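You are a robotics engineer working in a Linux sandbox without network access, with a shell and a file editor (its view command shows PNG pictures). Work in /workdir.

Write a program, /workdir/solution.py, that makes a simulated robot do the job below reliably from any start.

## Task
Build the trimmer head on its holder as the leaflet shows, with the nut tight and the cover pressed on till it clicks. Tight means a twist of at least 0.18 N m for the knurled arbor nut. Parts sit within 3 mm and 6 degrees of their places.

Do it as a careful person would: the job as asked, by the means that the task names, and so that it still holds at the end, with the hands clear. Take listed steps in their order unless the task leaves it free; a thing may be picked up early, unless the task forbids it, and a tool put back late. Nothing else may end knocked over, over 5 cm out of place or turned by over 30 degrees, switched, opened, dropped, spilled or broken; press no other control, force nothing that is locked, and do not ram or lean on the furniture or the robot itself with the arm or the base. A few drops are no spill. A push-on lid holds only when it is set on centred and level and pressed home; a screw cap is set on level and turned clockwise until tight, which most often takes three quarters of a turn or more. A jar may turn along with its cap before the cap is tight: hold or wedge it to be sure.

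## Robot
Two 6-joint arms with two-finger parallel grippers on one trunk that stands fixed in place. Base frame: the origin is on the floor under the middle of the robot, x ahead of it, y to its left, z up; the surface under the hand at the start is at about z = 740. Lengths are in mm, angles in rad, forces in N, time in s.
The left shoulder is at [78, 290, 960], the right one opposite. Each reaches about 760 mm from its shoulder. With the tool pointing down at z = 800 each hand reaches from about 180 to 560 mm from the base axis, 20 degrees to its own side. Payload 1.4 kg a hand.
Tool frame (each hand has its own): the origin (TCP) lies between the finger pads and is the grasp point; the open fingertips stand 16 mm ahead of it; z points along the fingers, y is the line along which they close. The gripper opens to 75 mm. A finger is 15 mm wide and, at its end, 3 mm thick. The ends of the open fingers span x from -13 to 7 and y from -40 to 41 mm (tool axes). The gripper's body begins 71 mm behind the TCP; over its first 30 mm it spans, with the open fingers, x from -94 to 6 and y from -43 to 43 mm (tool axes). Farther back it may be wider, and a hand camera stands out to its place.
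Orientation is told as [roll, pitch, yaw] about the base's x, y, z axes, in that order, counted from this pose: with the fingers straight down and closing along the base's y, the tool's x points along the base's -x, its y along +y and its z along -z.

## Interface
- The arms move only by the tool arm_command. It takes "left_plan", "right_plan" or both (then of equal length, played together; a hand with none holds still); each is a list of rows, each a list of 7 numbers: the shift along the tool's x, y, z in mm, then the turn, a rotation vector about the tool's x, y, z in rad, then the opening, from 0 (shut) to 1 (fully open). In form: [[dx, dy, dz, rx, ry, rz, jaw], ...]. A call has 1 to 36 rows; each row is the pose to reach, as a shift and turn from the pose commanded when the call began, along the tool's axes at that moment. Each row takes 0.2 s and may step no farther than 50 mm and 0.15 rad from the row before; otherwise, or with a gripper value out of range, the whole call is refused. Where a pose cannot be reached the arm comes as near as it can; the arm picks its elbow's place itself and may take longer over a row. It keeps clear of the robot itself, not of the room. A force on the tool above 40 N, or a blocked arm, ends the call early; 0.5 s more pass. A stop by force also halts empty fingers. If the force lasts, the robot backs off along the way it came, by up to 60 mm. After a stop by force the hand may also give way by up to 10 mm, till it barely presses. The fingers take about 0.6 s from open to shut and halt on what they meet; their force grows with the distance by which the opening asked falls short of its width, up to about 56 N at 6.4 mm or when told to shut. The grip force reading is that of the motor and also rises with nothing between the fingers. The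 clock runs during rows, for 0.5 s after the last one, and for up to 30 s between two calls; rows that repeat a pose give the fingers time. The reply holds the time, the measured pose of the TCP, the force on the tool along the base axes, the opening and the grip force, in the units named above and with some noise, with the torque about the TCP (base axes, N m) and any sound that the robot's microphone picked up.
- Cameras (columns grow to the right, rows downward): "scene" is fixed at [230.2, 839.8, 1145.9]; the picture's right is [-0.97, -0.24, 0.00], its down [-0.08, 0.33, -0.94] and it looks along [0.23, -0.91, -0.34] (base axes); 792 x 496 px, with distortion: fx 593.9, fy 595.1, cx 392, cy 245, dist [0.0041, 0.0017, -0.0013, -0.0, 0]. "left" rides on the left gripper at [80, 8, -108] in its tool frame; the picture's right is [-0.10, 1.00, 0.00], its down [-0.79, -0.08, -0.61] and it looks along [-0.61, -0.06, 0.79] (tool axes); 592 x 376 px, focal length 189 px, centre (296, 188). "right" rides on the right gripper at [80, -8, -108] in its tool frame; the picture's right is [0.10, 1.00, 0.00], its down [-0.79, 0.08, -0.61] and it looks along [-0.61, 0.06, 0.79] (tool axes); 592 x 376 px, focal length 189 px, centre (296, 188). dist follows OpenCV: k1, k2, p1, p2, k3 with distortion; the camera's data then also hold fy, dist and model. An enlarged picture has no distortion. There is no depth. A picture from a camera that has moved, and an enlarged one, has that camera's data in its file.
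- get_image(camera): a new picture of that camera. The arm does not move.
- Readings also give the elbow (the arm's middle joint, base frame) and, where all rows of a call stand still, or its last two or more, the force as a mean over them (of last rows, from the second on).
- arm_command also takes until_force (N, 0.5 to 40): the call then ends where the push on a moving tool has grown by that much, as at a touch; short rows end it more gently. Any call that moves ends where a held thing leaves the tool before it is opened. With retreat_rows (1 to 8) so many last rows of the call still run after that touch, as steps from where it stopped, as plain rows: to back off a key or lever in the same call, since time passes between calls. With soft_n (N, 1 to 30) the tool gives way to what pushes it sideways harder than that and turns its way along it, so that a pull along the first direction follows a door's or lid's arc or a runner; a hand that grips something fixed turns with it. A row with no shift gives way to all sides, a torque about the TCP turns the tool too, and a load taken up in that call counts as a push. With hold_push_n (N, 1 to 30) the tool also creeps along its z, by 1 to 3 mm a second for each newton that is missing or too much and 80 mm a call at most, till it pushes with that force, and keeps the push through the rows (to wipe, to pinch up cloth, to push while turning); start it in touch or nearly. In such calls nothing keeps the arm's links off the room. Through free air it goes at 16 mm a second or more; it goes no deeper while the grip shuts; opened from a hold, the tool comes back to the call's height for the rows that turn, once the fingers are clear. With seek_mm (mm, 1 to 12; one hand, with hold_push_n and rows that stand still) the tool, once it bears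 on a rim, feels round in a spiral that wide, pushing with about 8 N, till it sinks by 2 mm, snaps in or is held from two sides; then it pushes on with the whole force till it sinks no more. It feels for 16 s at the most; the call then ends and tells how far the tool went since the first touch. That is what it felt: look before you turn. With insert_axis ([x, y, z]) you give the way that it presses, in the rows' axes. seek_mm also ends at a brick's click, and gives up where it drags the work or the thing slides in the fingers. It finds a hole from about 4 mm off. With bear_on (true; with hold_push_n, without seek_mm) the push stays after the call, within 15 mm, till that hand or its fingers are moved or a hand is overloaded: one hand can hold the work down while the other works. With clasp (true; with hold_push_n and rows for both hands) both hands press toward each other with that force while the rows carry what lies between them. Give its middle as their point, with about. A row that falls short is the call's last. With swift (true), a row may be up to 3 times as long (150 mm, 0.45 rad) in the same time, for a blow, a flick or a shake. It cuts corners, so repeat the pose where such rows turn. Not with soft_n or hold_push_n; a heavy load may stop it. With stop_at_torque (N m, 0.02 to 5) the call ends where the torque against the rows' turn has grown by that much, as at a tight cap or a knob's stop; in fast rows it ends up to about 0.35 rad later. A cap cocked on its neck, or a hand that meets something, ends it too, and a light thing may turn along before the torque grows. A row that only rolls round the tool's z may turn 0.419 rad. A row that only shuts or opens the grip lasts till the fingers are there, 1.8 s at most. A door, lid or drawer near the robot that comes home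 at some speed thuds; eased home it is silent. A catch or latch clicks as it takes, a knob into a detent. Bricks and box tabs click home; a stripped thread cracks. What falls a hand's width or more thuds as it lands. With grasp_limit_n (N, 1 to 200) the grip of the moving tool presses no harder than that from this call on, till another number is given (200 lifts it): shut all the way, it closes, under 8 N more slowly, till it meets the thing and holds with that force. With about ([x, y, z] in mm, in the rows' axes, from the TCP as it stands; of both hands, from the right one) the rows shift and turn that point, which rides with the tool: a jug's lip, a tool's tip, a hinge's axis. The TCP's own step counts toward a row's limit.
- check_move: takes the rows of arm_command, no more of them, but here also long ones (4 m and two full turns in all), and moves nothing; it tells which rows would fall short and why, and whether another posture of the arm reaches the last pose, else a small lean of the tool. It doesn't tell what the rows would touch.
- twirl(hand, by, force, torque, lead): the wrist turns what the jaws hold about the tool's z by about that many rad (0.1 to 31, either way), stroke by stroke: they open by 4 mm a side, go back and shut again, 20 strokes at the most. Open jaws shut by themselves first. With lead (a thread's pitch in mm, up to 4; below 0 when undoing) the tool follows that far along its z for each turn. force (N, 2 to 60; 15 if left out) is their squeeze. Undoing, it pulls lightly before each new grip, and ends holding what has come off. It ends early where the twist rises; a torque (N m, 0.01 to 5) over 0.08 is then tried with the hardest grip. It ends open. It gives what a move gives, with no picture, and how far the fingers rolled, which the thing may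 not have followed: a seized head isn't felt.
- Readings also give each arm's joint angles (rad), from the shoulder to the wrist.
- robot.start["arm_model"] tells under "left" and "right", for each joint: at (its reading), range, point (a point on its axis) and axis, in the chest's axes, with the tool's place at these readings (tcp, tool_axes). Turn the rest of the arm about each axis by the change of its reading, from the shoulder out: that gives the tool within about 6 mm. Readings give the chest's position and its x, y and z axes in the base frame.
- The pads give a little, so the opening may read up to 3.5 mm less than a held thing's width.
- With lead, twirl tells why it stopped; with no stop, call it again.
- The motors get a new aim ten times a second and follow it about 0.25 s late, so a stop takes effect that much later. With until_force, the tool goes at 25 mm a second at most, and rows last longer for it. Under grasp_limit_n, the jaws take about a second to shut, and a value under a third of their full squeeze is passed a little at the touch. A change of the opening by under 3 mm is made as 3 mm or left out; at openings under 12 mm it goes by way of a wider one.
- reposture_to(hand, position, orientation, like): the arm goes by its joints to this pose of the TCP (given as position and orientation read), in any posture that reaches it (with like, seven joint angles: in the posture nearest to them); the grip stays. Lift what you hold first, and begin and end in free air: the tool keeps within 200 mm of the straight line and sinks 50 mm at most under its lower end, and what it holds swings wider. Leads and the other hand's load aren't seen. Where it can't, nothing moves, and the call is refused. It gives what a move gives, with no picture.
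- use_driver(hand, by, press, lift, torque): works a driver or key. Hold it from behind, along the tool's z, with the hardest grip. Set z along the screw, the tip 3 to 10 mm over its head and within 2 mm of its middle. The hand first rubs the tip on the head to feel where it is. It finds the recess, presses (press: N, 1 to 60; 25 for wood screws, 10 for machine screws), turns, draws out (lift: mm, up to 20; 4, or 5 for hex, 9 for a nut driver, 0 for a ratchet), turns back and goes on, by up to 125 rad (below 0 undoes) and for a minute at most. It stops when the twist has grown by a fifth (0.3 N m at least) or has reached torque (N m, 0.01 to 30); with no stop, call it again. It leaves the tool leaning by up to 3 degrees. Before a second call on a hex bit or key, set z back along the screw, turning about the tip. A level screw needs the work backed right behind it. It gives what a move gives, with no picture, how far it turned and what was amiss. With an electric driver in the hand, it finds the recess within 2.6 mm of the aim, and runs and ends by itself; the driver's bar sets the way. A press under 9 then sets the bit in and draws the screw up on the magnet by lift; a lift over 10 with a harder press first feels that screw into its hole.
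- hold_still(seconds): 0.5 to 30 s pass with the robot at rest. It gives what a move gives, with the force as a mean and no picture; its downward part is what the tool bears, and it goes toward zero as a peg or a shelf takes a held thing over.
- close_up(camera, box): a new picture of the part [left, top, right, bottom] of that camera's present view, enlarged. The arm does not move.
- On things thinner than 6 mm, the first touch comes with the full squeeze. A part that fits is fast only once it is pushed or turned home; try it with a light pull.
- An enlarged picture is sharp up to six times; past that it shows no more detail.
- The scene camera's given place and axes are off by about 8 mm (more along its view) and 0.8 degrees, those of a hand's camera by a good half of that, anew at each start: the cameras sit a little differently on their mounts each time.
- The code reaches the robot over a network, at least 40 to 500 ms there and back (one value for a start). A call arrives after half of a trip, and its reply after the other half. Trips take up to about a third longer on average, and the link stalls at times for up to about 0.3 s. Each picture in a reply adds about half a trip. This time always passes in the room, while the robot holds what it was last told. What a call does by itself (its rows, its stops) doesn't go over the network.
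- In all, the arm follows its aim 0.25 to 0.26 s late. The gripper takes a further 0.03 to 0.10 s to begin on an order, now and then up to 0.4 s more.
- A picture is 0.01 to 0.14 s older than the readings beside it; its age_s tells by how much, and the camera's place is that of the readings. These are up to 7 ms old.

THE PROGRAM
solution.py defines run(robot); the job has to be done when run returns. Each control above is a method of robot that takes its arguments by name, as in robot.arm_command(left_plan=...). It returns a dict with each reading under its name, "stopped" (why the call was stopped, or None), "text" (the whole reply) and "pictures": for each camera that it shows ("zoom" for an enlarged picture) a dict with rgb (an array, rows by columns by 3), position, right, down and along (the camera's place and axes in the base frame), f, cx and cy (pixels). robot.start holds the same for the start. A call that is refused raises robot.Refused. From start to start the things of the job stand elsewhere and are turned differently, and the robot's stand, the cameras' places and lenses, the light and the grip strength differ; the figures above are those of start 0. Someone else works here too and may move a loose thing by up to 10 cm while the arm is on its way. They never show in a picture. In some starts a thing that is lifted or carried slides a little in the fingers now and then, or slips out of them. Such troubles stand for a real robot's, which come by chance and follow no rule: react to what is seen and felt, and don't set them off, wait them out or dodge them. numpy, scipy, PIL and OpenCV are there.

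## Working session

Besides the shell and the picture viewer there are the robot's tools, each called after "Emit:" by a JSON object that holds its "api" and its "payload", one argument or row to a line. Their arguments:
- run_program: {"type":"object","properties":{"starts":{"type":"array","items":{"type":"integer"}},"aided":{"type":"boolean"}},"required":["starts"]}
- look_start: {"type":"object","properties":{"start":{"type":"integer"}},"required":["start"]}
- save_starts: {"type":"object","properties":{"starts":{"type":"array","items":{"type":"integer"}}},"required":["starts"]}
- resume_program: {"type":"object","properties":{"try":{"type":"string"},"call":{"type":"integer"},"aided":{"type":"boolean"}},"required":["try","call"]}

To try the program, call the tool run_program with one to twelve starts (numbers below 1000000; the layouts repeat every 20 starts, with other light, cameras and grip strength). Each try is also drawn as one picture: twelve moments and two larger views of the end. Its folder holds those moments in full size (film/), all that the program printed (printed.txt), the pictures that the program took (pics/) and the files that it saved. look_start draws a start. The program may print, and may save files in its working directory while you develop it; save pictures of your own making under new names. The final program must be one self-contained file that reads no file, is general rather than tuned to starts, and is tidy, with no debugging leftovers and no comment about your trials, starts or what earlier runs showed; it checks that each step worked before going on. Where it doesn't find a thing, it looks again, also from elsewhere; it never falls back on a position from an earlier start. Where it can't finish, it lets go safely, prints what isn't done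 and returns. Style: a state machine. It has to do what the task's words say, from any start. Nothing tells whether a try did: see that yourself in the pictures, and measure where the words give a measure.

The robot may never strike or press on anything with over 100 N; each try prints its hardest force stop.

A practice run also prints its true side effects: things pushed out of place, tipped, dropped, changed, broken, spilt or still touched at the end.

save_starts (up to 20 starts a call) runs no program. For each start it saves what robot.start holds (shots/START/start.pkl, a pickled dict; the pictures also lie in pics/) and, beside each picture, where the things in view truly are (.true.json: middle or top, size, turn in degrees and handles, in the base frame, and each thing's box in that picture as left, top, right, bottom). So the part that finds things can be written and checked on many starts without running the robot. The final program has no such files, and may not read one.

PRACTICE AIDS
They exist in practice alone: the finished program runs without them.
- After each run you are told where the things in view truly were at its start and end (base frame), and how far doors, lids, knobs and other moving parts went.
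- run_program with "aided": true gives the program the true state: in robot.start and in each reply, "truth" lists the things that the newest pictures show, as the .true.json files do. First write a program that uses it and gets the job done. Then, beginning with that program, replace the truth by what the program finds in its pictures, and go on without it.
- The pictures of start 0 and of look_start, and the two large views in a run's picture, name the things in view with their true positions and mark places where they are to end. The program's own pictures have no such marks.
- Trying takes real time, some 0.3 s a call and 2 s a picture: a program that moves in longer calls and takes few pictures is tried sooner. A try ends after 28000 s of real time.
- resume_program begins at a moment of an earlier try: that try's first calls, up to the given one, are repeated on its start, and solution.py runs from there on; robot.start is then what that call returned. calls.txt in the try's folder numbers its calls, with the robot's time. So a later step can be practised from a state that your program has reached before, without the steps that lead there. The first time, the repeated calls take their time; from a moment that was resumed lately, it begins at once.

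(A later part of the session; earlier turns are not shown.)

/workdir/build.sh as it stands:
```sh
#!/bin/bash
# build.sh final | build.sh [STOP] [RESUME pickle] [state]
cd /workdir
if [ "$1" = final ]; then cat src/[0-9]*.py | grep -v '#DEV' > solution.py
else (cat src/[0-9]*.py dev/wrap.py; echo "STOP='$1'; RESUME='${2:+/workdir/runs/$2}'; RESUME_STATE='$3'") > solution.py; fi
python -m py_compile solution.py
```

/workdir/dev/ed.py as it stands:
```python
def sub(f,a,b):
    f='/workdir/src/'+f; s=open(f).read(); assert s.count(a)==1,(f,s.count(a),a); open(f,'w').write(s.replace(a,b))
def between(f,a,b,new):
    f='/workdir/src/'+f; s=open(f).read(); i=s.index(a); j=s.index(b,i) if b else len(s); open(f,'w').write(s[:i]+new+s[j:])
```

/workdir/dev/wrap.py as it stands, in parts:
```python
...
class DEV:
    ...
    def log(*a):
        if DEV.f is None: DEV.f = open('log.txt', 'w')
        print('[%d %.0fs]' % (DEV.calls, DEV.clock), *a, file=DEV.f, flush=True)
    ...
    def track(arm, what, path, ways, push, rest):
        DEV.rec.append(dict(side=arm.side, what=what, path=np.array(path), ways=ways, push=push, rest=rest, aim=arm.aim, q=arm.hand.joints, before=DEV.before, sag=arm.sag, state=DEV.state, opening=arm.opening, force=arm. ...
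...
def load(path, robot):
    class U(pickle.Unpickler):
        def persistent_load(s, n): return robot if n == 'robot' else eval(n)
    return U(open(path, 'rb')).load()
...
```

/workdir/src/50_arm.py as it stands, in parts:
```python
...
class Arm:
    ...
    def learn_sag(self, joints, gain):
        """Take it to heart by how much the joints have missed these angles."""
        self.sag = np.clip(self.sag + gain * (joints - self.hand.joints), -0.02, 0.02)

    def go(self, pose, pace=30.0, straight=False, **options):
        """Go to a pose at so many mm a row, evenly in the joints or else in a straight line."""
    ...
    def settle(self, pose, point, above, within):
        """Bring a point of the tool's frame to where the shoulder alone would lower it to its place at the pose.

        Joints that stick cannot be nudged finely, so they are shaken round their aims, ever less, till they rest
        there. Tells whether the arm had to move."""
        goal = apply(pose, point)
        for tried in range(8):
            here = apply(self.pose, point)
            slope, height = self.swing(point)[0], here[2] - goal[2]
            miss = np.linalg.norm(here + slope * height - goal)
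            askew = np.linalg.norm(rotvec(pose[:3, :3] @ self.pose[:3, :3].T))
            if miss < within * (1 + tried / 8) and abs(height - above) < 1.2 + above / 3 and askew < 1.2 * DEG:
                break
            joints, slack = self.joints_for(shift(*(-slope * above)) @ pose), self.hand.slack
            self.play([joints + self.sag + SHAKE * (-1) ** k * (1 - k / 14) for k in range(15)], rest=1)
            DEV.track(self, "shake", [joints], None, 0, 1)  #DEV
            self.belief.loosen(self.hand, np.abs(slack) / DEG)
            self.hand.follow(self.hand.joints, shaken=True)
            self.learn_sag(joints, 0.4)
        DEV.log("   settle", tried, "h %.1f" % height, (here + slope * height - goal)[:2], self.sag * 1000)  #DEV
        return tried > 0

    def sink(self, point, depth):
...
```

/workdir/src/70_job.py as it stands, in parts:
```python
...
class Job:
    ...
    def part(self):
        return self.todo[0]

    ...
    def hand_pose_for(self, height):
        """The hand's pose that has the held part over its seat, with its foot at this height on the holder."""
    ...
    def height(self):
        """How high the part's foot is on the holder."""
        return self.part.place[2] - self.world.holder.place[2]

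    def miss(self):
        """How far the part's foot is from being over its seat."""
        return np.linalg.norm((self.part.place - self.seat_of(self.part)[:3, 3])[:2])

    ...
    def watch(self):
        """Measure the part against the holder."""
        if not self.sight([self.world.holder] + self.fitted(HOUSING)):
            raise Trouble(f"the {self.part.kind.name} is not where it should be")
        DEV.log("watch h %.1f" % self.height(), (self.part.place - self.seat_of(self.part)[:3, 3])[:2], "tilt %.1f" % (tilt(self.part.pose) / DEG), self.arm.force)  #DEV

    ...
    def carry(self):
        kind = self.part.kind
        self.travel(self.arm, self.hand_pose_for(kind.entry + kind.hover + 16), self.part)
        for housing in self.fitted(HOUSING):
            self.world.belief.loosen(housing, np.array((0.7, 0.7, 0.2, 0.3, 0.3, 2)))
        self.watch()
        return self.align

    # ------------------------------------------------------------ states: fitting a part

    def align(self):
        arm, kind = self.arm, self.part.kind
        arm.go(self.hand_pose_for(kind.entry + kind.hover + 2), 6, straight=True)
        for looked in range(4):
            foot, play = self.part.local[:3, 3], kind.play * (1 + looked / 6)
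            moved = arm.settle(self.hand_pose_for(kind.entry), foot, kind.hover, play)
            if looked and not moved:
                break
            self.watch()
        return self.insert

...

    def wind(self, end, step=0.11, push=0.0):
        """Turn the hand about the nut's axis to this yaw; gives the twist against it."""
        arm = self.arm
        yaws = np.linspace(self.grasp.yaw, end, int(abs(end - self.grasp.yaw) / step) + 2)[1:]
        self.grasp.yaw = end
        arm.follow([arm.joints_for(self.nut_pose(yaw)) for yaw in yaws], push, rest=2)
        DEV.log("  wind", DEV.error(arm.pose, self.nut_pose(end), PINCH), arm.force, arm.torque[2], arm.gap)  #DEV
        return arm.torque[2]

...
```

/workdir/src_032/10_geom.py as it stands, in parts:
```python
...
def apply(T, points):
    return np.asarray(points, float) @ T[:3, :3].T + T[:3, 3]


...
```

```bash
cd /workdir && sed -n '/carry:housing/,/check:housing/p' runs/033_start106/log.txt | grep -v ' v0' | cut -c1-150 | head -30; cat > dev/t42.py <<'EOF'
import pickle,sys,glob,numpy as np
np.set_printoptions(precision=1,suppress=True,linewidth=200)
for d in sorted(glob.glob('/workdir/runs/%s_*'%sys.argv[1])):
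    R=pickle.load(open(d+'/track.pkl','rb'))
    for side in('left','right'):
        rows=[r for r in R if r['side']==side and r['what']=='follow' and not r['push'] and r['rest']>=2 and r['opening']>0]
        E=np.array([(r['aim']-r['q'])*1000 for r in rows]); W=np.array([r['ways'][-1] for r in rows])
        out=[]
        for j in range(6):
            p,m=E[W[:,j]>0.9,j],E[W[:,j]<-0.9,j]
            out.append('%5.1f/%5.1f(%3.1f)'%((np.median(p)-np.median(m))/2,(np.median(p)+np.median(m))/2,np.r_[p-np.median(p),m-np.median(m)].std()) if len(p) and len(m) else '       -        ')
        print(d[-3:],side[0],len(rows),' '.join(out))
EOF
python dev/t42.py 033
```

```text
[99 245s] == carry:housing
[104 252s] watch h 76.6 [7.44 7.18] tilt 0.9 [-1.18 -0.07  0.27]
[104 252s] == align:housing
[113 286s]    settle 7 h 13.0 [ 2.39 -0.88] [-1.99 20.   13.9  20.   -9.34  4.79]
[115 286s] watch h 69.4 [ 6.32 -3.01] tilt 2.3 [-0.4  0.3  4.5]
[123 318s]    settle 7 h 13.7 [ 2.74 -1.57] [ -1.37  20.    18.91  20.   -11.7    7.78]
[125 318s] watch h 69.3 [ 6.62 -3.14] tilt 1.5 [-0.4  0.8  4.7]
[133 350s]    settle 7 h 14.8 [ 3.24 -1.03] [  0.52  20.    15.42  20.   -15.44   9.69]
[135 350s] watch h 69.3 [ 6.64 -3.58] tilt 1.4 [-0.6  0.9  3.9]
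[143 383s]    settle 7 h 13.9 [ 2.87 -2.03] [  0.01  20.    18.27  20.   -16.06   9.39]
[145 383s] watch h 69.3 [ 5.88 -3.76] tilt 1.4 [0.4 0.7 5.5]
[145 383s] == insert:housing
[146 387s] sunk h 67.9 7.1 [-4.01  1.99  7.86]
[147 393s] wiggled h 67.9 6.6 [-2.23  1.19  5.8 ]
[149 393s] watch h 69.2 [ 6.08 -4.  ] tilt 1.5 [-2.23  1.19  5.8 ]
[149 393s] == lift_off:housing
[152 395s] watch h 66.6 [-1.97 -0.45] tilt 1.5 [-2.65  2.48 -0.64]
[152 395s] == align:housing
[161 428s]    settle 7 h 1.9 [-2.91  0.4 ] [ 0.37 -7.6  -0.79 11.26 -4.93  2.55]
[163 428s] watch h 55.6 [-2.05  0.62] tilt 1.1 [ 1.3 -0.9 -0.4]
[168 448s]    settle 5 h 4.6 [-0.59  0.11] [-0.49 -4.69 -6.46 -2.1  -0.58 -2.1 ]
[170 448s] watch h 59.7 [ 0.31 -1.83] tilt 0.3 [ 1.9 -0.8 -0.8]
[171 453s]    settle 1 h 5.9 [ 0.55 -0.51] [ 0.03 -6.52 -2.84 -4.12  1.23 -1.77]
[173 453s] watch h 60.7 [ 2.15 -1.2 ] tilt 0.3 [ 1.2 -1.5 -1. ]
[173 453s]    settle 0 h 5.7 [ 0.79 -0.26] [ 0.03 -6.52 -2.84 -4.12  1.23 -1.77]
[173 453s] == insert:housing
[174 456s] sunk h 52.2 0.6 [ 0.    0.08 -0.14]
[175 458s] lower h 50.9 0.3 [ 4.65 -2.73  1.22]
[176 463s] wiggled h 50.2 0.6 [ 0.56 -0.31  1.65]
[178 463s] watch h 51.2 [-0.06  0.01] tilt 0.4 [ 0.56 -0.31  1.65]
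101 l 56   3.8/  0.4(1.3)  13.5/  5.1(6.7)  16.4/-11.5(9.9)  12.8/  7.8(6.8)   6.5/  0.6(2.1)   7.0/  0.7(2.1)
101 r 19   3.3/  1.5(0.8)  10.6/  2.4(3.8)   8.0/ -4.1(5.2)   7.2/  1.1(5.4)   6.0/  2.7(1.9)   7.7/  0.4(1.8)
102 l 54   4.5/ -1.2(1.9)  15.2/ -1.6(5.3)  11.4/ -2.5(8.8)   7.9/ -0.1(6.6)   7.9/ -0.8(2.8)   5.5/  1.0(3.1)
102 r 23   6.4/ -0.0(2.3)   9.9/  3.2(5.7)   8.9/ -3.9(7.5)   5.5/ -0.6(7.1)   6.6/  1.2(2.5)   5.9/  0.8(2.2)
103 l 17   3.8/ -0.7(3.1)  11.4/  0.4(4.6)  10.6/ -2.1(10.9)  11.8/  0.7(7.7)   8.9/  1.2(4.0)   7.8/  0.3(2.5)
103 r 57   4.0/ -0.0(1.6)  13.0/  2.1(4.8)  12.2/ -5.0(8.5)   8.5/  1.5(6.3)   8.4/  0.4(3.2)   6.1/ -1.8(2.4)
104 l 17   4.1/ -0.3(3.4)  11.2/  0.7(7.1)   8.8/ -3.4(7.8)   6.7/  0.6(6.3)   5.6/ -0.4(3.6)   3.7/ -0.9(2.3)
104 r 57   4.0/  0.5(3.2)  17.2/ -2.5(7.2)  10.4/ -3.3(12.8)   8.7/  1.0(12.0)   8.5/  1.3(5.0)   8.3/  0.9(2.9)
105 l 14   4.9/  0.3(1.4)  11.1/  0.7(4.8)   5.3/  2.8(4.0)   5.6/ -3.8(2.8)   4.7/  1.0(2.5)   5.7/  1.6(2.4)
105 r 61   4.6/ -0.0(1.7)  13.1/  2.2(6.5)  13.3/ -7.1(9.5)  12.6/  3.0(7.6)   7.6/  0.0(2.8)   7.5/ -0.2(2.4)
106 l 53   4.4/ -1.0(1.5)  13.3/  5.4(6.6)  12.5/ -8.6(12.7)  10.6/  7.0(9.3)   8.7/  1.3(2.9)   8.2/  0.5(2.4)
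106 r 21   5.8/  0.4(1.5)  11.3/  3.2(4.4)   9.6/ -7.7(5.1)   7.7/  3.4(5.5)   7.1/  1.1(1.8)   7.0/  0.7(1.5)
107 l 59   4.8/ -1.7(1.6)  14.5/ -0.4(5.6)   8.6/ -3.3(8.5)   6.8/  0.3(6.5)   8.7/  0.1(2.5)   7.1/ -1.5(2.8)
107 r 16   5.4/ -0.7(1.9)  11.8/  0.4(3.2)  10.5/ -4.8(5.1)   9.4/  2.5(4.4)   6.9/  0.0(1.7)   6.3/ -0.3(2.2)
109 l 20   2.8/  0.6(2.2)  13.2/  0.4(3.5)  10.7/ -3.4(4.2)  10.5/  2.0(4.2)   5.8/ -0.3(4.4)   5.4/  0.7(2.6)
109 r 53   5.1/  0.5(1.4)  13.0/  2.6(5.2)  10.8/ -5.3(9.3)   7.9/  1.8(7.7)   8.6/ -0.9(3.3)   7.4/ -0.3(2.7)
112 l 20   6.0/ -0.7(1.5)  13.5/  0.8(3.5)   8.5/ -3.2(6.1)   9.9/  2.7(5.6)   4.9/  1.3(4.0)   5.3/ -1.1(1.5)
112 r 54   6.4/  1.4(1.7)  14.6/  1.7(4.2)  11.4/ -5.8(7.9)   9.0/  2.9(6.3)   8.7/ -1.5(3.5)   7.4/  0.4(2.7)
113 l 17   4.8/  0.4(1.7)  12.2/ -0.3(4.0)  11.5/ -3.0(5.1)   8.4/  0.2(6.1)   7.8/  0.4(3.2)   6.1/ -0.6(2.5)
113 r 57   4.7/  1.7(1.6)  14.1/  3.7(4.9)  11.7/ -6.2(7.7)   9.3/  2.9(7.5)   8.5/ -0.4(4.2)   7.0/  0.8(2.7)
114 l 52   4.6/ -0.2(1.8)  16.0/  2.4(7.1)  16.5/ -9.4(10.7)  10.1/  4.9(6.6)   8.5/  0.2(3.1)   7.9/  0.7(2.7)
114 r 26   6.7/  0.0(3.7)  12.8/  0.7(6.3)  11.8/ -3.9(9.3)  10.6/  1.7(7.9)   6.9/  0.2(3.5)   7.2/  2.1(2.3)
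115 l 24   4.6/ -0.9(1.9)  12.1/ -0.4(2.6)   8.6/ -1.6(5.4)   8.8/ -1.2(4.5)   7.1/ -1.1(2.3)   4.3/  0.7(1.9)
115 r 52   4.7/  0.5(1.6)  12.5/  1.9(4.6)  11.1/ -4.3(8.6)  10.3/  1.1(7.1)   7.8/ -1.2(2.8)   6.9/  0.9(2.8)
```

```bash
cd /workdir && python - <<'EOF'
import pickle,numpy as np
np.set_printoptions(precision=1,suppress=True,linewidth=200)
R=pickle.load(open('runs/033_start104/track.pkl','rb'))
for r in R:
    if 178<=r['call']<=262: print(r['call'],r['what'],'open' if r['opening'] else 'shut','aim-q',(r['aim']-r['q'])*1000,'q-path',(r['q']-r['path'][-1])*1000,'sag',r['sag']*1000, 'q',np.round(r['q'],2) if r['call']<184 else '')
EOF
```

```text
180 follow shut aim-q [ 7.8 29.3 -8.5 27.7 -4.1  8.8] q-path [-0.5 -6.9  7.  -6.4 -0.1 -3.6] sag [ 0.3 -1.6 -0.6 -1.1  1.6  0. ] q [0.7 1.1 0.8 0.9 2.2 1.1]
182 follow open aim-q [ -6.   21.6 -23.3  21.8 -12.7  -9.8] q-path [ -0.6 -13.3  13.7 -14.9   7.3   3.8] sag [ 0.3 -1.6 -0.6 -1.1  1.6  0. ] q [ 0.5  1.1  0.7  0.9  1.  -1.1]
183 shake open aim-q [ 1.6 -5.2  8.   1.7 -1.3  4. ] q-path [ -1.1   6.2 -11.4   0.2   1.4  -4.7] sag [ 0.5  1.  -3.3  1.9  0.1 -0.7] q [ 0.5  1.1  0.7  0.9  1.  -1.1]
184 shake open aim-q [ 0.1  3.1  3.6  5.2 -4.4  1.5] q-path [ 0.8 -4.6 -2.3 -3.4  4.  -0.4] sag [ 0.9 -1.5  1.2  1.8 -0.4  1.2] q 
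185 shake open aim-q [ -1.6   7.8 -29.8  40.3  -2.3   2.8] q-path [  2.2  -7.4  32.  -37.2   0.2  -1.5] sag [ 0.6  0.4  2.1  3.2 -2.   1.3] q 
186 shake open aim-q [ 0.2 -2.6  8.8 11.1 -3.6  0.5] q-path [ -0.5   6.  -19.4   6.9   1.5   1.4] sag [ -0.3   3.3 -10.6  18.   -2.1   1.9] q 
187 shake open aim-q [-0.4  0.8 -7.3 25.7 -4.6  4.5] q-path [  0.3   0.2   4.4 -10.5   1.9  -3.1] sag [-0.1  0.9 -2.9 15.3 -2.7  1.4] q 
192 follow shut aim-q [ 13.3   9.8 -29.6  46.2  21.9  12.6] q-path [ -6.5   8.2  20.1 -11.1 -24.7  -4.4] sag [-0.2  0.9 -4.6 19.5 -3.5  2.6] q 
194 follow open aim-q [ -4.   25.9 -35.9  26.1  -8.1  -8.5] q-path [ -3.2 -15.   22.3   1.4  -2.4   5.1] sag [-0.2  0.9 -4.6 19.5 -3.5  2.6] q 
195 shake open aim-q [-1.4 -3.5 -8.7  5.7 -3.7 -2.9] q-path [ 1.8  7.4 -0.5 13.5  0.7  4.4] sag [ 0.4  3.9 -9.1 19.2 -3.   1.6] q 
196 shake open aim-q [  0.4   6.3 -27.1  18.2   1.7  -0.7] q-path [-0.7 -5.4 18.1 -4.5 -5.   0.5] sag [-0.3  0.9 -8.9 13.8 -3.3 -0.2] q 
197 shake open aim-q [ -2.8  -4.9 -26.1  17.9  -1.6  -2.9] q-path [ 2.8  8.   9.9 -2.4  0.3  2.5] sag [ -0.    3.1 -16.2  15.6  -1.3  -0.4] q 
198 shake open aim-q [ 0.1 -3.   1.3 -7.  -2.1  0.4] q-path [ -1.3   2.8 -21.3  23.5   0.7  -1.8] sag [ -1.2  -0.1 -20.   16.5  -1.4  -1.4] q 
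199 shake open aim-q [  0.8  -8.   14.8 -10.   -3.    0.9] q-path [ -1.5   6.8 -26.3  17.2   1.3  -1.6] sag [ -0.6  -1.3 -11.5   7.1  -1.7  -0.7] q 
200 shake open aim-q [ -0.   -1.1  12.6 -10.6  -1.4   1.3] q-path [ -0.   -2.9 -13.6  10.8  -0.8  -1.4] sag [-0.  -4.  -1.   0.3 -2.2 -0. ] q 
201 shake open aim-q [-1.  -4.4  1.7 -4.8 -1.8 -1.1] q-path [ 0.9  1.6  2.7  0.8 -0.1  1.6] sag [-0.  -2.8  4.5 -4.1 -1.9  0.5] q 
202 shake open aim-q [  0.3  -6.  -15.2  11.2  -0.3  -0.3] q-path [ -0.8   2.5  18.6 -15.6  -1.6   0.2] sag [-0.4 -3.5  3.4 -4.4 -1.9 -0.1] q 
204 follow shut aim-q [ 11.5   4.5 -31.9  28.4  26.5  10.2] q-path [ -4.6   8.1  22.9 -10.8 -27.1  -4.8] sag [-0.1 -4.5 -4.1  1.9 -1.2 -0.2] q 
206 follow open aim-q [-1.8 18.1  1.6 10.2  3.  -1.7] q-path [ -5.3 -12.5 -14.7  -0.3 -11.3  -4.5] sag [-0.1 -4.5 -4.1  1.9 -1.2 -0.2] q 
207 shake open aim-q [-1.6  0.7 -6.7  2.  -3.5 -3.1] q-path [ 2.5 -2.7  5.6 -0.1  4.6  3.8] sag [ 1.  -2.  -1.1  1.9  1.   0.7] q 
209 follow shut aim-q [  9.7   9.4 -18.5  16.2  16.2   9.5] q-path [ -2.8   6.9  10.2   1.4 -16.3  -4.8] sag [-0.1 -0.9 -3.3  2.  -0.8 -0.8] q 
211 follow open aim-q [ -4.8  22.1 -27.8  23.5  -7.7 -11.6] q-path [ -2.3 -13.   15.4 -13.6  -0.1   4.7] sag [-0.1 -0.9 -3.3  2.  -0.8 -0.8] q 
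212 shake open aim-q [ -0.3  -4.7 -11.3   3.4  -1.9  -0.3] q-path [ 0.7  6.5  4.9  1.2  1.1 -1.5] sag [ 0.4  1.7 -6.4  4.7 -0.8 -1.8] q 
213 shake open aim-q [  0.3   6.5 -13.1   7.1  -4.2  -1.7] q-path [-0.2 -7.4  4.7 -2.9  2.9  0.5] sag [ 0.1 -0.9 -8.4  4.2 -1.2 -1.2] q 
214 shake open aim-q [ 0.1 -1.3 -0.4 -3.7 -1.3  4. ] q-path [ 0.1  3.4 -9.8  9.1 -1.1 -5.4] sag [  0.2   2.1 -10.3   5.4  -2.4  -1.4] q 
216 follow shut aim-q [  8.9  18.6 -12.7   4.5  12.3  19.8] q-path [ -1.7  -0.8   1.5  12.9 -13.6 -13.5] sag [ 0.1  0.7 -6.3  1.7 -1.9  0.8] q 
218 follow open aim-q [ -3.5   7.8   1.9   2.9 -10.3  -5.2] q-path [ -3.4   2.9 -17.2   6.8   1.3   0. ] sag [ 0.1  0.7 -6.3  1.7 -1.9  0.8] q 
219 shake open aim-q [ 0.4  0.6  3.6 -4.1 -1.6  0.6] q-path [ 0.4 -0.5 -6.5  4.5 -0.7  0.2] sag [ 0.8  0.1 -2.9  0.4 -2.2  0.8] q 
220 shake open aim-q [ 0.9 -4.5 -7.3  5.2 -0.5 -0. ] q-path [-0.3  4.8  7.1 -6.6 -1.4  0.7] sag [ 0.7  0.3 -0.3 -1.4 -1.9  0.7] q 
221 shake open aim-q [-1.9 -0.8 -7.   1.6 -3.5 -2.2] q-path [ 2.7 -0.7  3.9 -0.4  2.1  2.6] sag [ 0.8 -1.6 -3.1  1.2 -1.4  0.4] q 
223 follow shut aim-q [  8.6  23.6 -42.5  30.3  10.9  14.2] q-path [ -1.9  -7.8  32.9 -13.2 -12.5  -9.3] sag [-0.3 -1.3 -4.6  1.4 -2.2 -0.6] q 
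225 follow open aim-q [ -4.9  31.7 -45.   26.8  -8.2 -10.1] q-path [ -2.3 -23.   31.3 -17.4  -1.1   3.5] sag [-0.3 -1.3 -4.6  1.4 -2.2 -0.6] q 
226 shake open aim-q [  0.7   5.8 -12.7   5.   -2.8   0.3] q-path [-0.5 -2.5  1.8 -0.2  0.8 -1.6] sag [  0.2   3.3 -10.9   4.9  -2.   -1.3] q 
231 follow shut aim-q [  8.3  31.4 -36.4  19.   10.2  19.1] q-path [ -0.9 -10.   19.9   1.6 -11.9 -14.2] sag [  0.4   4.3 -11.6   4.9  -2.3  -0.7] q 
233 follow open aim-q [-2.7  9.9  2.4 -2.1 -8.  -4.2] q-path [ -3.9   4.4 -23.   15.   -1.3  -2.5] sag [  0.4   4.3 -11.6   4.9  -2.3  -0.7] q 
234 shake open aim-q [ -0.2  -5.7  23.7 -11.8  -2.8  -0.2] q-path [  1.4   9.2 -30.7  13.7   0.7   0. ] sag [ 1.2  3.4 -7.   1.9 -2.1 -0.2] q 
235 shake open aim-q [ 0.7 -9.8  8.3 -5.9 -1.  -0.5] q-path [-0.1  9.5 -3.   2.3 -1.3  0.3] sag [ 0.6 -0.3  5.3 -3.6 -2.4 -0.2] q 
236 shake open aim-q [ -0.7  -8.2  20.6 -12.1  -2.8  -1. ] q-path [  1.3   4.1 -14.1   7.6   1.    0.7] sag [ 0.7 -4.1  6.5 -4.5 -1.8 -0.3] q 
237 shake open aim-q [  0.6 -11.8  13.4  -6.6  -2.5   2.2] q-path [-0.5  6.1 -1.3 -1.   0.3 -2.8] sag [ 0.1 -5.7 12.1 -7.5 -2.2 -0.6] q 
238 shake open aim-q [-0.9 -3.1 -4.4  3.1 -1.6  0.6] q-path [  1.2  -5.   17.  -10.3  -0.8  -0.1] sag [ 0.3 -8.2 12.6 -7.1 -2.3  0.5] q 
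239 shake open aim-q [ 1.  -0.9 14.5 -7.7  0.  -0.2] q-path [-1.1 -5.2 -8.6  4.6 -2.1  0.8] sag [-0.2 -6.2  5.8 -3.  -2.   0.5] q 
240 shake open aim-q [ -0.1 -15.2  10.3  -7.2  -1.7   1.8] q-path [ 0.4 11.1 -1.1  2.3  0.5 -1.5] sag [ 0.3 -4.1  9.3 -4.9 -1.2  0.2] q 
241 shake open aim-q [-0.7 -7.7 -3.3 -1.9 -0.4 -0.5] q-path [ 0.8 -0.8 13.  -3.9 -1.   1.4] sag [ 0.2 -8.5  9.7 -5.8 -1.4  0.9] q 
243 follow shut aim-q [ 10.8   8.3 -14.9  10.6  20.5  14.8] q-path [ -4.    0.7  14.5   0.8 -20.9  -9. ] sag [-0.2 -8.2  4.5 -4.2 -1.   0.3] q 
245 follow open aim-q [ -3.3  29.1 -14.2  38.4  -1.5  -7.4] q-path [ -3.8 -27.3   9.7 -34.6  -6.5   1.7] sag [-0.2 -8.2  4.5 -4.2 -1.   0.3] q 
246 shake open aim-q [ 0.2 -6.5  4.5 -7.1  0.6  1.1] q-path [ 0.4  3.8 -1.9  9.8 -0.4 -1.1] sag [ 0.6 -2.7  2.6  2.7  0.3 -0. ] q 
247 shake open aim-q [-0.7 -3.7 -3.7  2.1 -0.7 -0.8] q-path [ 1.1 -0.6  7.  -3.3  1.1  1.2] sag [ 0.4 -4.2  3.3 -1.2  0.4  0.4] q 
248 shake open aim-q [  0.2 -10.7  -5.1  -1.7  -2.2   0.7] q-path [-0.3  6.7  5.7  1.8  2.1 -0.8] sag [-0.  -4.   0.5  0.1 -0.  -0.1] q 
249 shake open aim-q [ -1.1 -14.3   1.    2.   -3.5  -0.7] q-path [ 1.2  7.7 -2.8 -2.6  2.6  0.9] sag [ 0.1 -6.7 -1.8 -0.6 -0.9  0.2] q 
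250 shake open aim-q [ 0.9 -2.8  9.9 -8.   0.5  0.9] q-path [ -1.3  -6.9 -10.5   8.4  -2.4  -1. ] sag [-0.4 -9.7 -0.6  0.4 -1.9 -0.1] q 
251 shake open aim-q [-0.9 -7.9 -4.5  0.1 -3.5 -3.7] q-path [ 1.   1.   8.1 -3.   2.5  4. ] sag [ 0.1 -7.   3.6 -2.9 -0.9  0.3] q 
252 shake open aim-q [ 1.3 -7.1 -4.7  3.2  0.8  2. ] q-path [-1.6 -0.2  5.  -4.9 -2.7 -3.3] sag [-0.3 -7.4  0.3 -1.7 -2.  -1.3] q 
254 follow shut aim-q [ 10.7   7.8 -24.   16.2  22.6  12. ] q-path [ -3.4   2.   17.5  -0.3 -22.8  -6.4] sag [ 0.3 -7.3 -1.7  0.2 -0.9  0. ] q 
256 follow open aim-q [-2.6 14.2 15.5  1.  -1.3 -6.7] q-path [ -4.1 -11.5 -26.2   7.2  -6.6   0.8] sag [ 0.3 -7.3 -1.7  0.2 -0.9  0. ] q 
257 shake open aim-q [-0.  -2.8  2.1 -4.1 -0.5  3.5] q-path [ 1.2 -2.2  1.4  2.9  0.9 -3.7] sag [ 1.2 -5.   3.6 -1.2  0.5 -0.1] q 
259 follow shut aim-q [10.8 10.8 -5.2  2.  18.  16.6] q-path [ -3.1   2.2   3.3  11.3 -17.3  -9.8] sag [ 0.7 -4.1  3.  -2.4  0.1  1.3] q 
261 follow open aim-q [-2.4 11.1 -6.6  6.9 -7.1 -6.5] q-path [-3.9 -5.2  0.6 -1.3  0.2  1.9] sag [ 0.7 -4.1  3.  -2.4  0.1  1.3] q 
```

```bash
cd /workdir && cat > dev/t43.py <<'EOF'
import sys,re,glob,numpy as np
for d in sorted(glob.glob('/workdir/runs/%s_*'%sys.argv[1])):
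    out=[];state=''
    for l in open(d+'/log.txt'):
        x=l.split('] ',1)[-1]
        if x.startswith('=='): state=x[3:].strip()
        v=[float(k) for k in re.findall(r'-?\d+\.\d*',x)]
        if x.startswith('in hand'): out.append('%s %4.1f'%(state.split(':')[1][:3],np.linalg.norm(v[:3])))
        if x.startswith('watch') and state.startswith('carry'): out[-1]+='/%4.1f'%np.hypot(v[1],v[2])
    print(d[-3:],' '.join(out))
EOF
python dev/t43.py 033; sed -n '/find:housing/,/carry:housing/p' runs/033_start103/log.txt | cut -c1-150
```

```text
101 cup  1.2/ 2.2 hou  3.2/ 3.4 nut  1.8/ 2.6 eye  2.5/ 7.3 eye  0.5/ 3.8 spr  1.5/ 2.9 spo  1.3/ 7.6 cov  1.1/ 3.6
102 cup  1.1/ 6.2 hou  1.4/ 3.8 nut  0.4/ 3.1 eye  1.2/ 0.9 eye  0.5/ 0.9 spr  1.2/ 3.4 spo  1.0/ 7.3 cov  1.0/ 3.6
103 cup  0.7/ 4.1 hou 12.9/11.6 nut  0.4/ 4.2 eye  1.9/ 3.9 eye  1.4/ 0.6 spr  1.9/ 2.4 spo  0.2/ 5.8 cov  0.7/ 1.1
104 cup  1.4/10.6 hou  1.1/ 8.5 nut  1.2/ 4.1 eye  0.6/ 1.4 eye  1.2/ 1.6 spr  1.1/ 2.1 spo  1.5/ 7.6 cov  0.9/ 6.1
105 cup  1.2/ 5.3 hou  2.0/ 5.0 nut  1.1/ 4.2 eye  1.1/ 3.8 eye  7.7/ 3.8 spr  1.9/ 1.0 spo  1.3/ 6.1 cov  1.6/ 1.9
106 cup  0.4/ 6.8 hou 12.3/10.3 nut  0.6/ 2.5 eye  1.3/ 3.5 eye  3.7/ 3.0 spr  1.6/ 3.5 spo  0.2/10.2 cov  1.3/ 2.3
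107 cup  0.3/ 2.8 hou  1.7/ 4.0 nut  0.4/ 2.5 eye  0.1/ 2.7 eye  1.8/ 3.6 spr  0.6/ 4.8 spo  0.9/ 5.9 cov  0.6/ 4.4
109 cup  0.6/ 5.1 hou  1.4/ 2.9 nut  0.6/ 5.9 eye  1.2/ 2.9 eye  0.7/ 1.6 spr  2.9/ 4.9 spo  0.5/ 7.4 cov  0.5/ 2.5
112 cup  1.1/ 3.3 hou  2.3/ 2.2 nut  0.8/ 4.2 eye  0.6/ 1.7 eye  1.2/ 1.2 spr  1.8/ 5.4 spo  1.4/ 6.5 cov  1.7/ 6.0
113 cup  0.5/ 3.5 hou  2.5/ 3.3 nut  0.9/ 3.1 eye  9.6/ 5.0 eye  1.5/ 1.6 spr  0.9/ 2.9 spo  1.0/ 6.5 cov  0.8/ 2.0
114 cup  0.7/ 4.1 hou  2.1/ 2.4 nut  0.8/ 2.2 eye  1.4/ 3.5 eye  0.5/ 3.0 spr  1.1/ 1.1 spo  0.5/ 4.9 cov  0.9/ 4.6
115 cup  0.3/ 3.3 hou  5.1/ 2.1 nut  0.4/ 3.4 eye  0.7/ 3.1 eye  0.6/ 2.8 spr  1.1/ 2.0 spo  1.2/ 6.7 cov  0.4/ 4.7
[79 210s] == find:housing
[79 210s] == approach:housing
[79 210s] plan spool housing left [  1.7 -44.4  31.  -46.3   0.  -42.1]
[84 223s]     guess spool housing yaw 87 support 0.42 evidence 138.5 tint 0.93 [510.81 304.62 739.48]
[84 223s]     guess spool housing yaw -93 support 0.41 evidence 138.5 tint 0.93 [510.87 304.6  739.49]
[84 223s]     guess spool housing yaw 87 support 0.42 evidence 137.9 tint 0.93 [511.06 304.87 739.49]
[84 223s]     guess spool housing yaw -96 support 0.38 evidence 119.5 tint 0.93 [511.27 304.47 739.52]
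[84 223s]     guess spool housing yaw 94 support 0.34 evidence 114.2 tint 0.92 [510.91 304.42 739.46]
[84 223s]     guess spool housing yaw -101 support 0.34 evidence 108.5 tint 0.91 [510.98 304.23 739.48]
[84 223s]     guess spool housing yaw 87 support 0.42 evidence 139.1 tint 0.93 [510.7  304.54 739.44]
[84 223s]     guess spool housing yaw 87 support 0.42 evidence 138.2 tint 0.93 [510.72 304.64 739.45]
[84 223s]     guess spool housing yaw -95 support 0.39 evidence 122.8 tint 0.93 [510.71 304.55 739.46]
[84 223s]     guess spool housing yaw 94 support 0.34 evidence 114.3 tint 0.92 [510.63 304.44 739.44]
[84 223s]     guess spool housing yaw 101 support 0.30 evidence 100.5 tint 0.92 [510.61 304.46 739.42]
[84 223s]     guess spool housing yaw -98 support 0.36 evidence 110.9 tint 0.92 [510.6  304.43 739.46]
[84 223s]   v028 confirmed l:hous 100
[86 223s]   v029 x1 l:hous 40 | s:hous 11,f 1,f 5
[86 223s] plan spool housing left [  0.2 -44.9  31.  -46.3   0.  -42. ]
[89 229s]   v030 x1 l:hous 42 | s:hous 10,f 0,f 4
[89 229s] == take:housing
[93 244s]    settle 3 h -0.8 [-0.77 -0.18] [-1.03 -3.12 -1.05 -2.17 -0.44  1.31]
[93 244s] grip error [-1.2 -0.2 -0.8  0.   0.3 -0. ] [-1.2  0.6 -1. ]
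[95 247s] gap 4.0 [-0.75 -0.11  0.2 ]
[98 248s]   v031 x1 l:hous 34 | s:hous 41
[98 248s] in hand [-12.4  -3.1  -1.9  -0.1  -0.1   2.3] 4.0
[98 248s] == carry:housing
```

```bash
cd /workdir && python - <<'EOF'
import pickle,numpy as np,glob,re
np.set_printoptions(precision=2,suppress=True,linewidth=200)
for d in sorted(glob.glob('runs/03[13]_*')):
    R=[r for r in pickle.load(open(d+'/track.pkl','rb')) if r['state']=='screw:nut' and r['what']=='follow' and len(r['path'])>8]
    S=[r for r in pickle.load(open(d+'/track.pkl','rb')) if r['state']=='screw:nut' and r['what']=='shake']
    P=[r for r in R if r['opening']==0][-1]['path']
    E=np.array([(r['q']-r['path'][-1])*1000 for r in R if r['opening']>0])
    print(d[-3:],R[0]['side'][0],len(R)//2,'shakes',len(S),'elbow',P[[0,len(P)//2,-1],2],'min %.2f'%P[:,2].min(),'step',np.abs(np.diff(P[:,2]))[[0,-1]],'q5',P[[0,-1],4],'err',np.sqrt((E**2).mean(0)).round(0))
EOF
```

```text
t43 r 20 shakes 0 elbow [0.84 1.2  0.69] min 0.69 step [0.1  0.14] q5 [1.   2.04] err [ 2.  7. 12.  9.  2.  3.]
t48 r 18 shakes 2 elbow [0.86 1.34 0.74] min 0.74 step [0.13 0.16] q5 [1.05 2.16] err [ 1.  8. 17. 12.  2.  3.]
t55 r 18 shakes 8 elbow [0.91 1.32 0.68] min 0.68 step [0.11 0.17] q5 [1.05 2.14] err [ 2.  8. 10.  8.  3.  3.]
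t56 r 18 shakes 23 elbow [0.83 1.28 0.68] min 0.68 step [0.12 0.15] q5 [1.04 2.16] err [ 3. 10. 18. 11.  2.  3.]
t57 l 19 shakes 17 elbow [0.9  1.3  0.73] min 0.73 step [0.11 0.16] q5 [2.02 0.94] err [ 2.  8. 11.  7.  3.  3.]
t58 r 18 shakes 0 elbow [0.85 1.26 0.64] min 0.64 step [0.11 0.16] q5 [1.   2.09] err [ 2.  8. 14.  9.  2.  3.]
t59 l 20 shakes 9 elbow [0.87 1.24 0.77] min 0.77 step [0.11 0.13] q5 [2.06 1.04] err [ 2.  8. 14. 10.  3.  3.]
t60 l 17 shakes 0 elbow [0.94 1.39 0.75] min 0.75 step [0.12 0.17] q5 [2.12 1.  ] err [ 1.  8. 13.  9.  3.  2.]
t74 l 19 shakes 0 elbow [0.92 1.28 0.77] min 0.77 step [0.1  0.14] q5 [2.05 1.01] err [ 1.  7. 13.  9.  3.  3.]
t75 r 18 shakes 19 elbow [0.9 1.3 0.7] min 0.70 step [0.1  0.15] q5 [1.04 2.14] err [ 3. 10. 10.  8.  2.  3.]
101 l 19 shakes 4 elbow [0.89 1.27 0.71] min 0.71 step [0.11 0.16] q5 [2.04 0.99] err [ 2.  6. 11.  7.  2.  2.]
102 l 20 shakes 5 elbow [0.91 1.24 0.71] min 0.71 step [0.1  0.15] q5 [2.04 1.03] err [ 1.  7. 11.  8.  2.  3.]
103 r 19 shakes 17 elbow [0.82 1.19 0.62] min 0.62 step [0.11 0.16] q5 [1.   2.05] err [ 2.  8. 12.  8.  3.  2.]
104 r 17 shakes 42 elbow [0.78 1.28 0.66] min 0.66 step [0.12 0.16] q5 [1.02 2.16] err [ 3. 12. 17. 13.  4.  3.]
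105 r 17 shakes 3 elbow [0.86 1.3  0.69] min 0.69 step [0.12 0.16] q5 [1.04 2.16] err [ 1.  7. 12. 10.  2.  3.]
106 l 21 shakes 2 elbow [0.96 1.28 0.8 ] min 0.80 step [0.1  0.14] q5 [2.02 1.03] err [ 2.  8. 15. 12.  3.  2.]
107 l 20 shakes 2 elbow [0.91 1.24 0.7 ] min 0.70 step [0.1  0.15] q5 [2.   0.99] err [ 2.  8. 12.  9.  3.  3.]
109 r 19 shakes 0 elbow [0.83 1.2  0.64] min 0.64 step [0.1  0.15] q5 [1.05 2.11] err [ 1.  8. 15. 11.  3.  3.]
112 r 17 shakes 1 elbow [0.85 1.3  0.68] min 0.68 step [0.12 0.16] q5 [1.   2.11] err [ 2.  6. 10.  7.  3.  3.]
113 r 19 shakes 0 elbow [0.83 1.25 0.75] min 0.75 step [0.11 0.13] q5 [1.02 2.1 ] err [ 2.  6. 11.  9.  3.  3.]
114 l 19 shakes 12 elbow [0.88 1.29 0.78] min 0.78 step [0.11 0.13] q5 [2.07 1.01] err [ 1.  9. 13.  8.  2.  3.]
115 r 18 shakes 0 elbow [0.82 1.29 0.69] min 0.69 step [0.12 0.16] q5 [1.02 2.14] err [ 2.  7. 12.  8.  3.  3.]
```

```bash
cd /workdir && grep -H SETBACK runs/0[23]*/log.txt | grep -v 'not where it was seen' | sed 's#runs/##; s#/log.txt##' | cut -c1-130 | head -40; grep -H -i 'thud' runs/0*/log.txt | cut -c1-200 | head
```

```text
029_start44:[276 634s] SETBACK stopped in row 16 (right hand): the force on the tool passed its limit at 40 N (the readings are fr
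030_start43:[124 238s] SETBACK the spool housing is nowhere to be seen
030_start43:[172 350s] SETBACK the spool housing is nowhere to be seen
030_start43:[220 461s] SETBACK the spool housing is nowhere to be seen
030_start43:[268 574s] SETBACK the spool housing is nowhere to be seen
030_start43:[316 685s] SETBACK the spool housing is nowhere to be seen
030_start43:[364 798s] SETBACK the spool housing is nowhere to be seen
030_start43:[412 915s] SETBACK the spool housing is nowhere to be seen
030_start43:[460 1031s] SETBACK the spool housing is nowhere to be seen
030_start45:[51 100s] SETBACK stopped in row 4 (right hand): the held thing left the tool; the commanded pose is now the measured 
030_start45:[451 942s] SETBACK stopped in row 5 (right hand): the held thing left the tool; the commanded pose is now the measured
030_start45:[515 1033s] SETBACK stopped in row 5 (right hand): the held thing left the tool; the commanded pose is now the measure
030_start48:[171 272s] SETBACK the guard cup is not where it should be
030_start48:[193 282s] SETBACK no hand can get at the guard cup
030_start48:[196 320s] SETBACK no hand can get at the guard cup
030_start48:[199 324s] SETBACK no hand can get at the guard cup
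030_start48:[202 328s] SETBACK no hand can get at the guard cup
030_start48:[205 332s] SETBACK no hand can get at the guard cup
030_start48:[208 336s] SETBACK no hand can get at the guard cup
030_start48:[211 340s] SETBACK no hand can get at the guard cup
030_start50:[478 924s] SETBACK stopped in row 3 (right hand): the held thing left the tool; the commanded pose is now the measured
030_start53:[416 784s] SETBACK stopped in row 5 (right hand): the held thing left the tool; the commanded pose is now the measured
030_start53:[490 893s] SETBACK stopped in row 4 (right hand): the held thing left the tool; the commanded pose is now the measured
030_start55:[299 645s] SETBACK no hand can get at the line eyelet
030_start55:[299 645s] SETBACK no hand can get at the line eyelet
030_start55:[299 645s] SETBACK no hand can get at the line eyelet
030_start55:[299 645s] SETBACK no hand can get at the line eyelet
030_start55:[299 645s] SETBACK no hand can get at the line eyelet
030_start55:[299 645s] SETBACK no hand can get at the line eyelet
030_start55:[299 645s] SETBACK no hand can get at the line eyelet
030_start55:[299 645s] SETBACK no hand can get at the line eyelet
030_start55:[299 645s] SETBACK no hand can get at the line eyelet
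031_start55:[310 693s] SETBACK the fingers have not got the line eyelet
031_start56:[48 100s] SETBACK stopped in row 5 (left hand): the held thing left the tool; the commanded pose is now the measured o
031_start56:[125 288s] SETBACK the guard cup is not where it should be
031_start60:[425 745s] SETBACK stopped in row 5 (right hand): the held thing left the tool; the commanded pose is now the measured
031_start75:[177 297s] SETBACK the spool housing does not go in
031_start75:[436 874s] SETBACK stopped in row 4 (left hand): the held thing left the tool; the commanded pose is now the measured 
```

```bash
cd /workdir && for f in $(grep -l 'left the tool' runs/0*/log.txt); do awk -v f=$f '/== /{s=$NF} /SETBACK.*left the tool/{print f, s}' $f; done; echo; for f in runs/03[013]*/log.txt; do grep -h 'SETBACK.*not where it was seen' $f | awk '{print $5,$6}'; done | sort | uniq -c
```

```text
runs/030_start45/log.txt carry:cup
runs/030_start45/log.txt carry:spring
runs/030_start45/log.txt carry:spring
runs/030_start50/log.txt carry:spool
runs/030_start53/log.txt carry:spring
runs/030_start53/log.txt carry:spool
runs/031_start56/log.txt take:cup
runs/031_start60/log.txt take:spool
runs/031_start75/log.txt take:eyelet

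      4 arbor nut
      3 guard cup
      1 line eyelet
      4 spool housing
      1 spool spring
```

```bash
cd /workdir && PYTHONPATH=dev python - <<'EOF'
from ed import *
sub('50_arm.py', """        goal = apply(pose, point)
        for tried in range(8):
""", """        goal, sag = apply(pose, point), self.sag
        for tried in range(8):
""")
sub('50_arm.py', """            self.learn_sag(joints, 0.4)
""", """            self.learn_sag(joints, 0.4)
        else:
            self.sag = sag
""")
sub('70_job.py', """    def align(self):
        arm, kind = self.arm, self.part.kind
        arm.go(self.hand_pose_for(kind.entry + kind.hover + 2), 6, straight=True)
""", """    def align(self):
        \"\"\"Bring the part over its seat, first sideways and then down to just above what guides it.\"\"\"
        arm, kind = self.arm, self.part.kind
        if self.miss() > 4:
            arm.go(self.hand_pose_for(self.height()), 3, straight=True, rest=1)
        arm.go(self.hand_pose_for(kind.entry + kind.hover + 2), 6, straight=True)
""")
sub('70_job.py', """            self.watch()
        return self.insert
""", """            self.watch()
            if self.height() > kind.entry + 1.5 * kind.hover + 4:
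                return self.lift_off
        return self.insert
""")
sub('70_job.py', """    def wind(self, end, step=0.11, push=0.0):
        \"\"\"Turn the hand about the nut's axis to this yaw; gives the twist against it.\"\"\"
        arm = self.arm
        yaws = np.linspace(self.grasp.yaw, end, int(abs(end - self.grasp.yaw) / step) + 2)[1:]
        self.grasp.yaw = end
""", """    def wind(self, end, step=0.085, push=0.0):
        \"\"\"Turn the hand about the nut's axis to this yaw, easing in and out; gives the twist against it.\"\"\"
        arm, start = self.arm, self.grasp.yaw
        phases = np.linspace(0, np.pi, int(abs(end - start) / step) + 2)[1:]
        yaws, self.grasp.yaw = start + (end - start) * (1 - np.cos(phases)) / 2, end
""")
EOF
./build.sh
```

```text
(no output)
```

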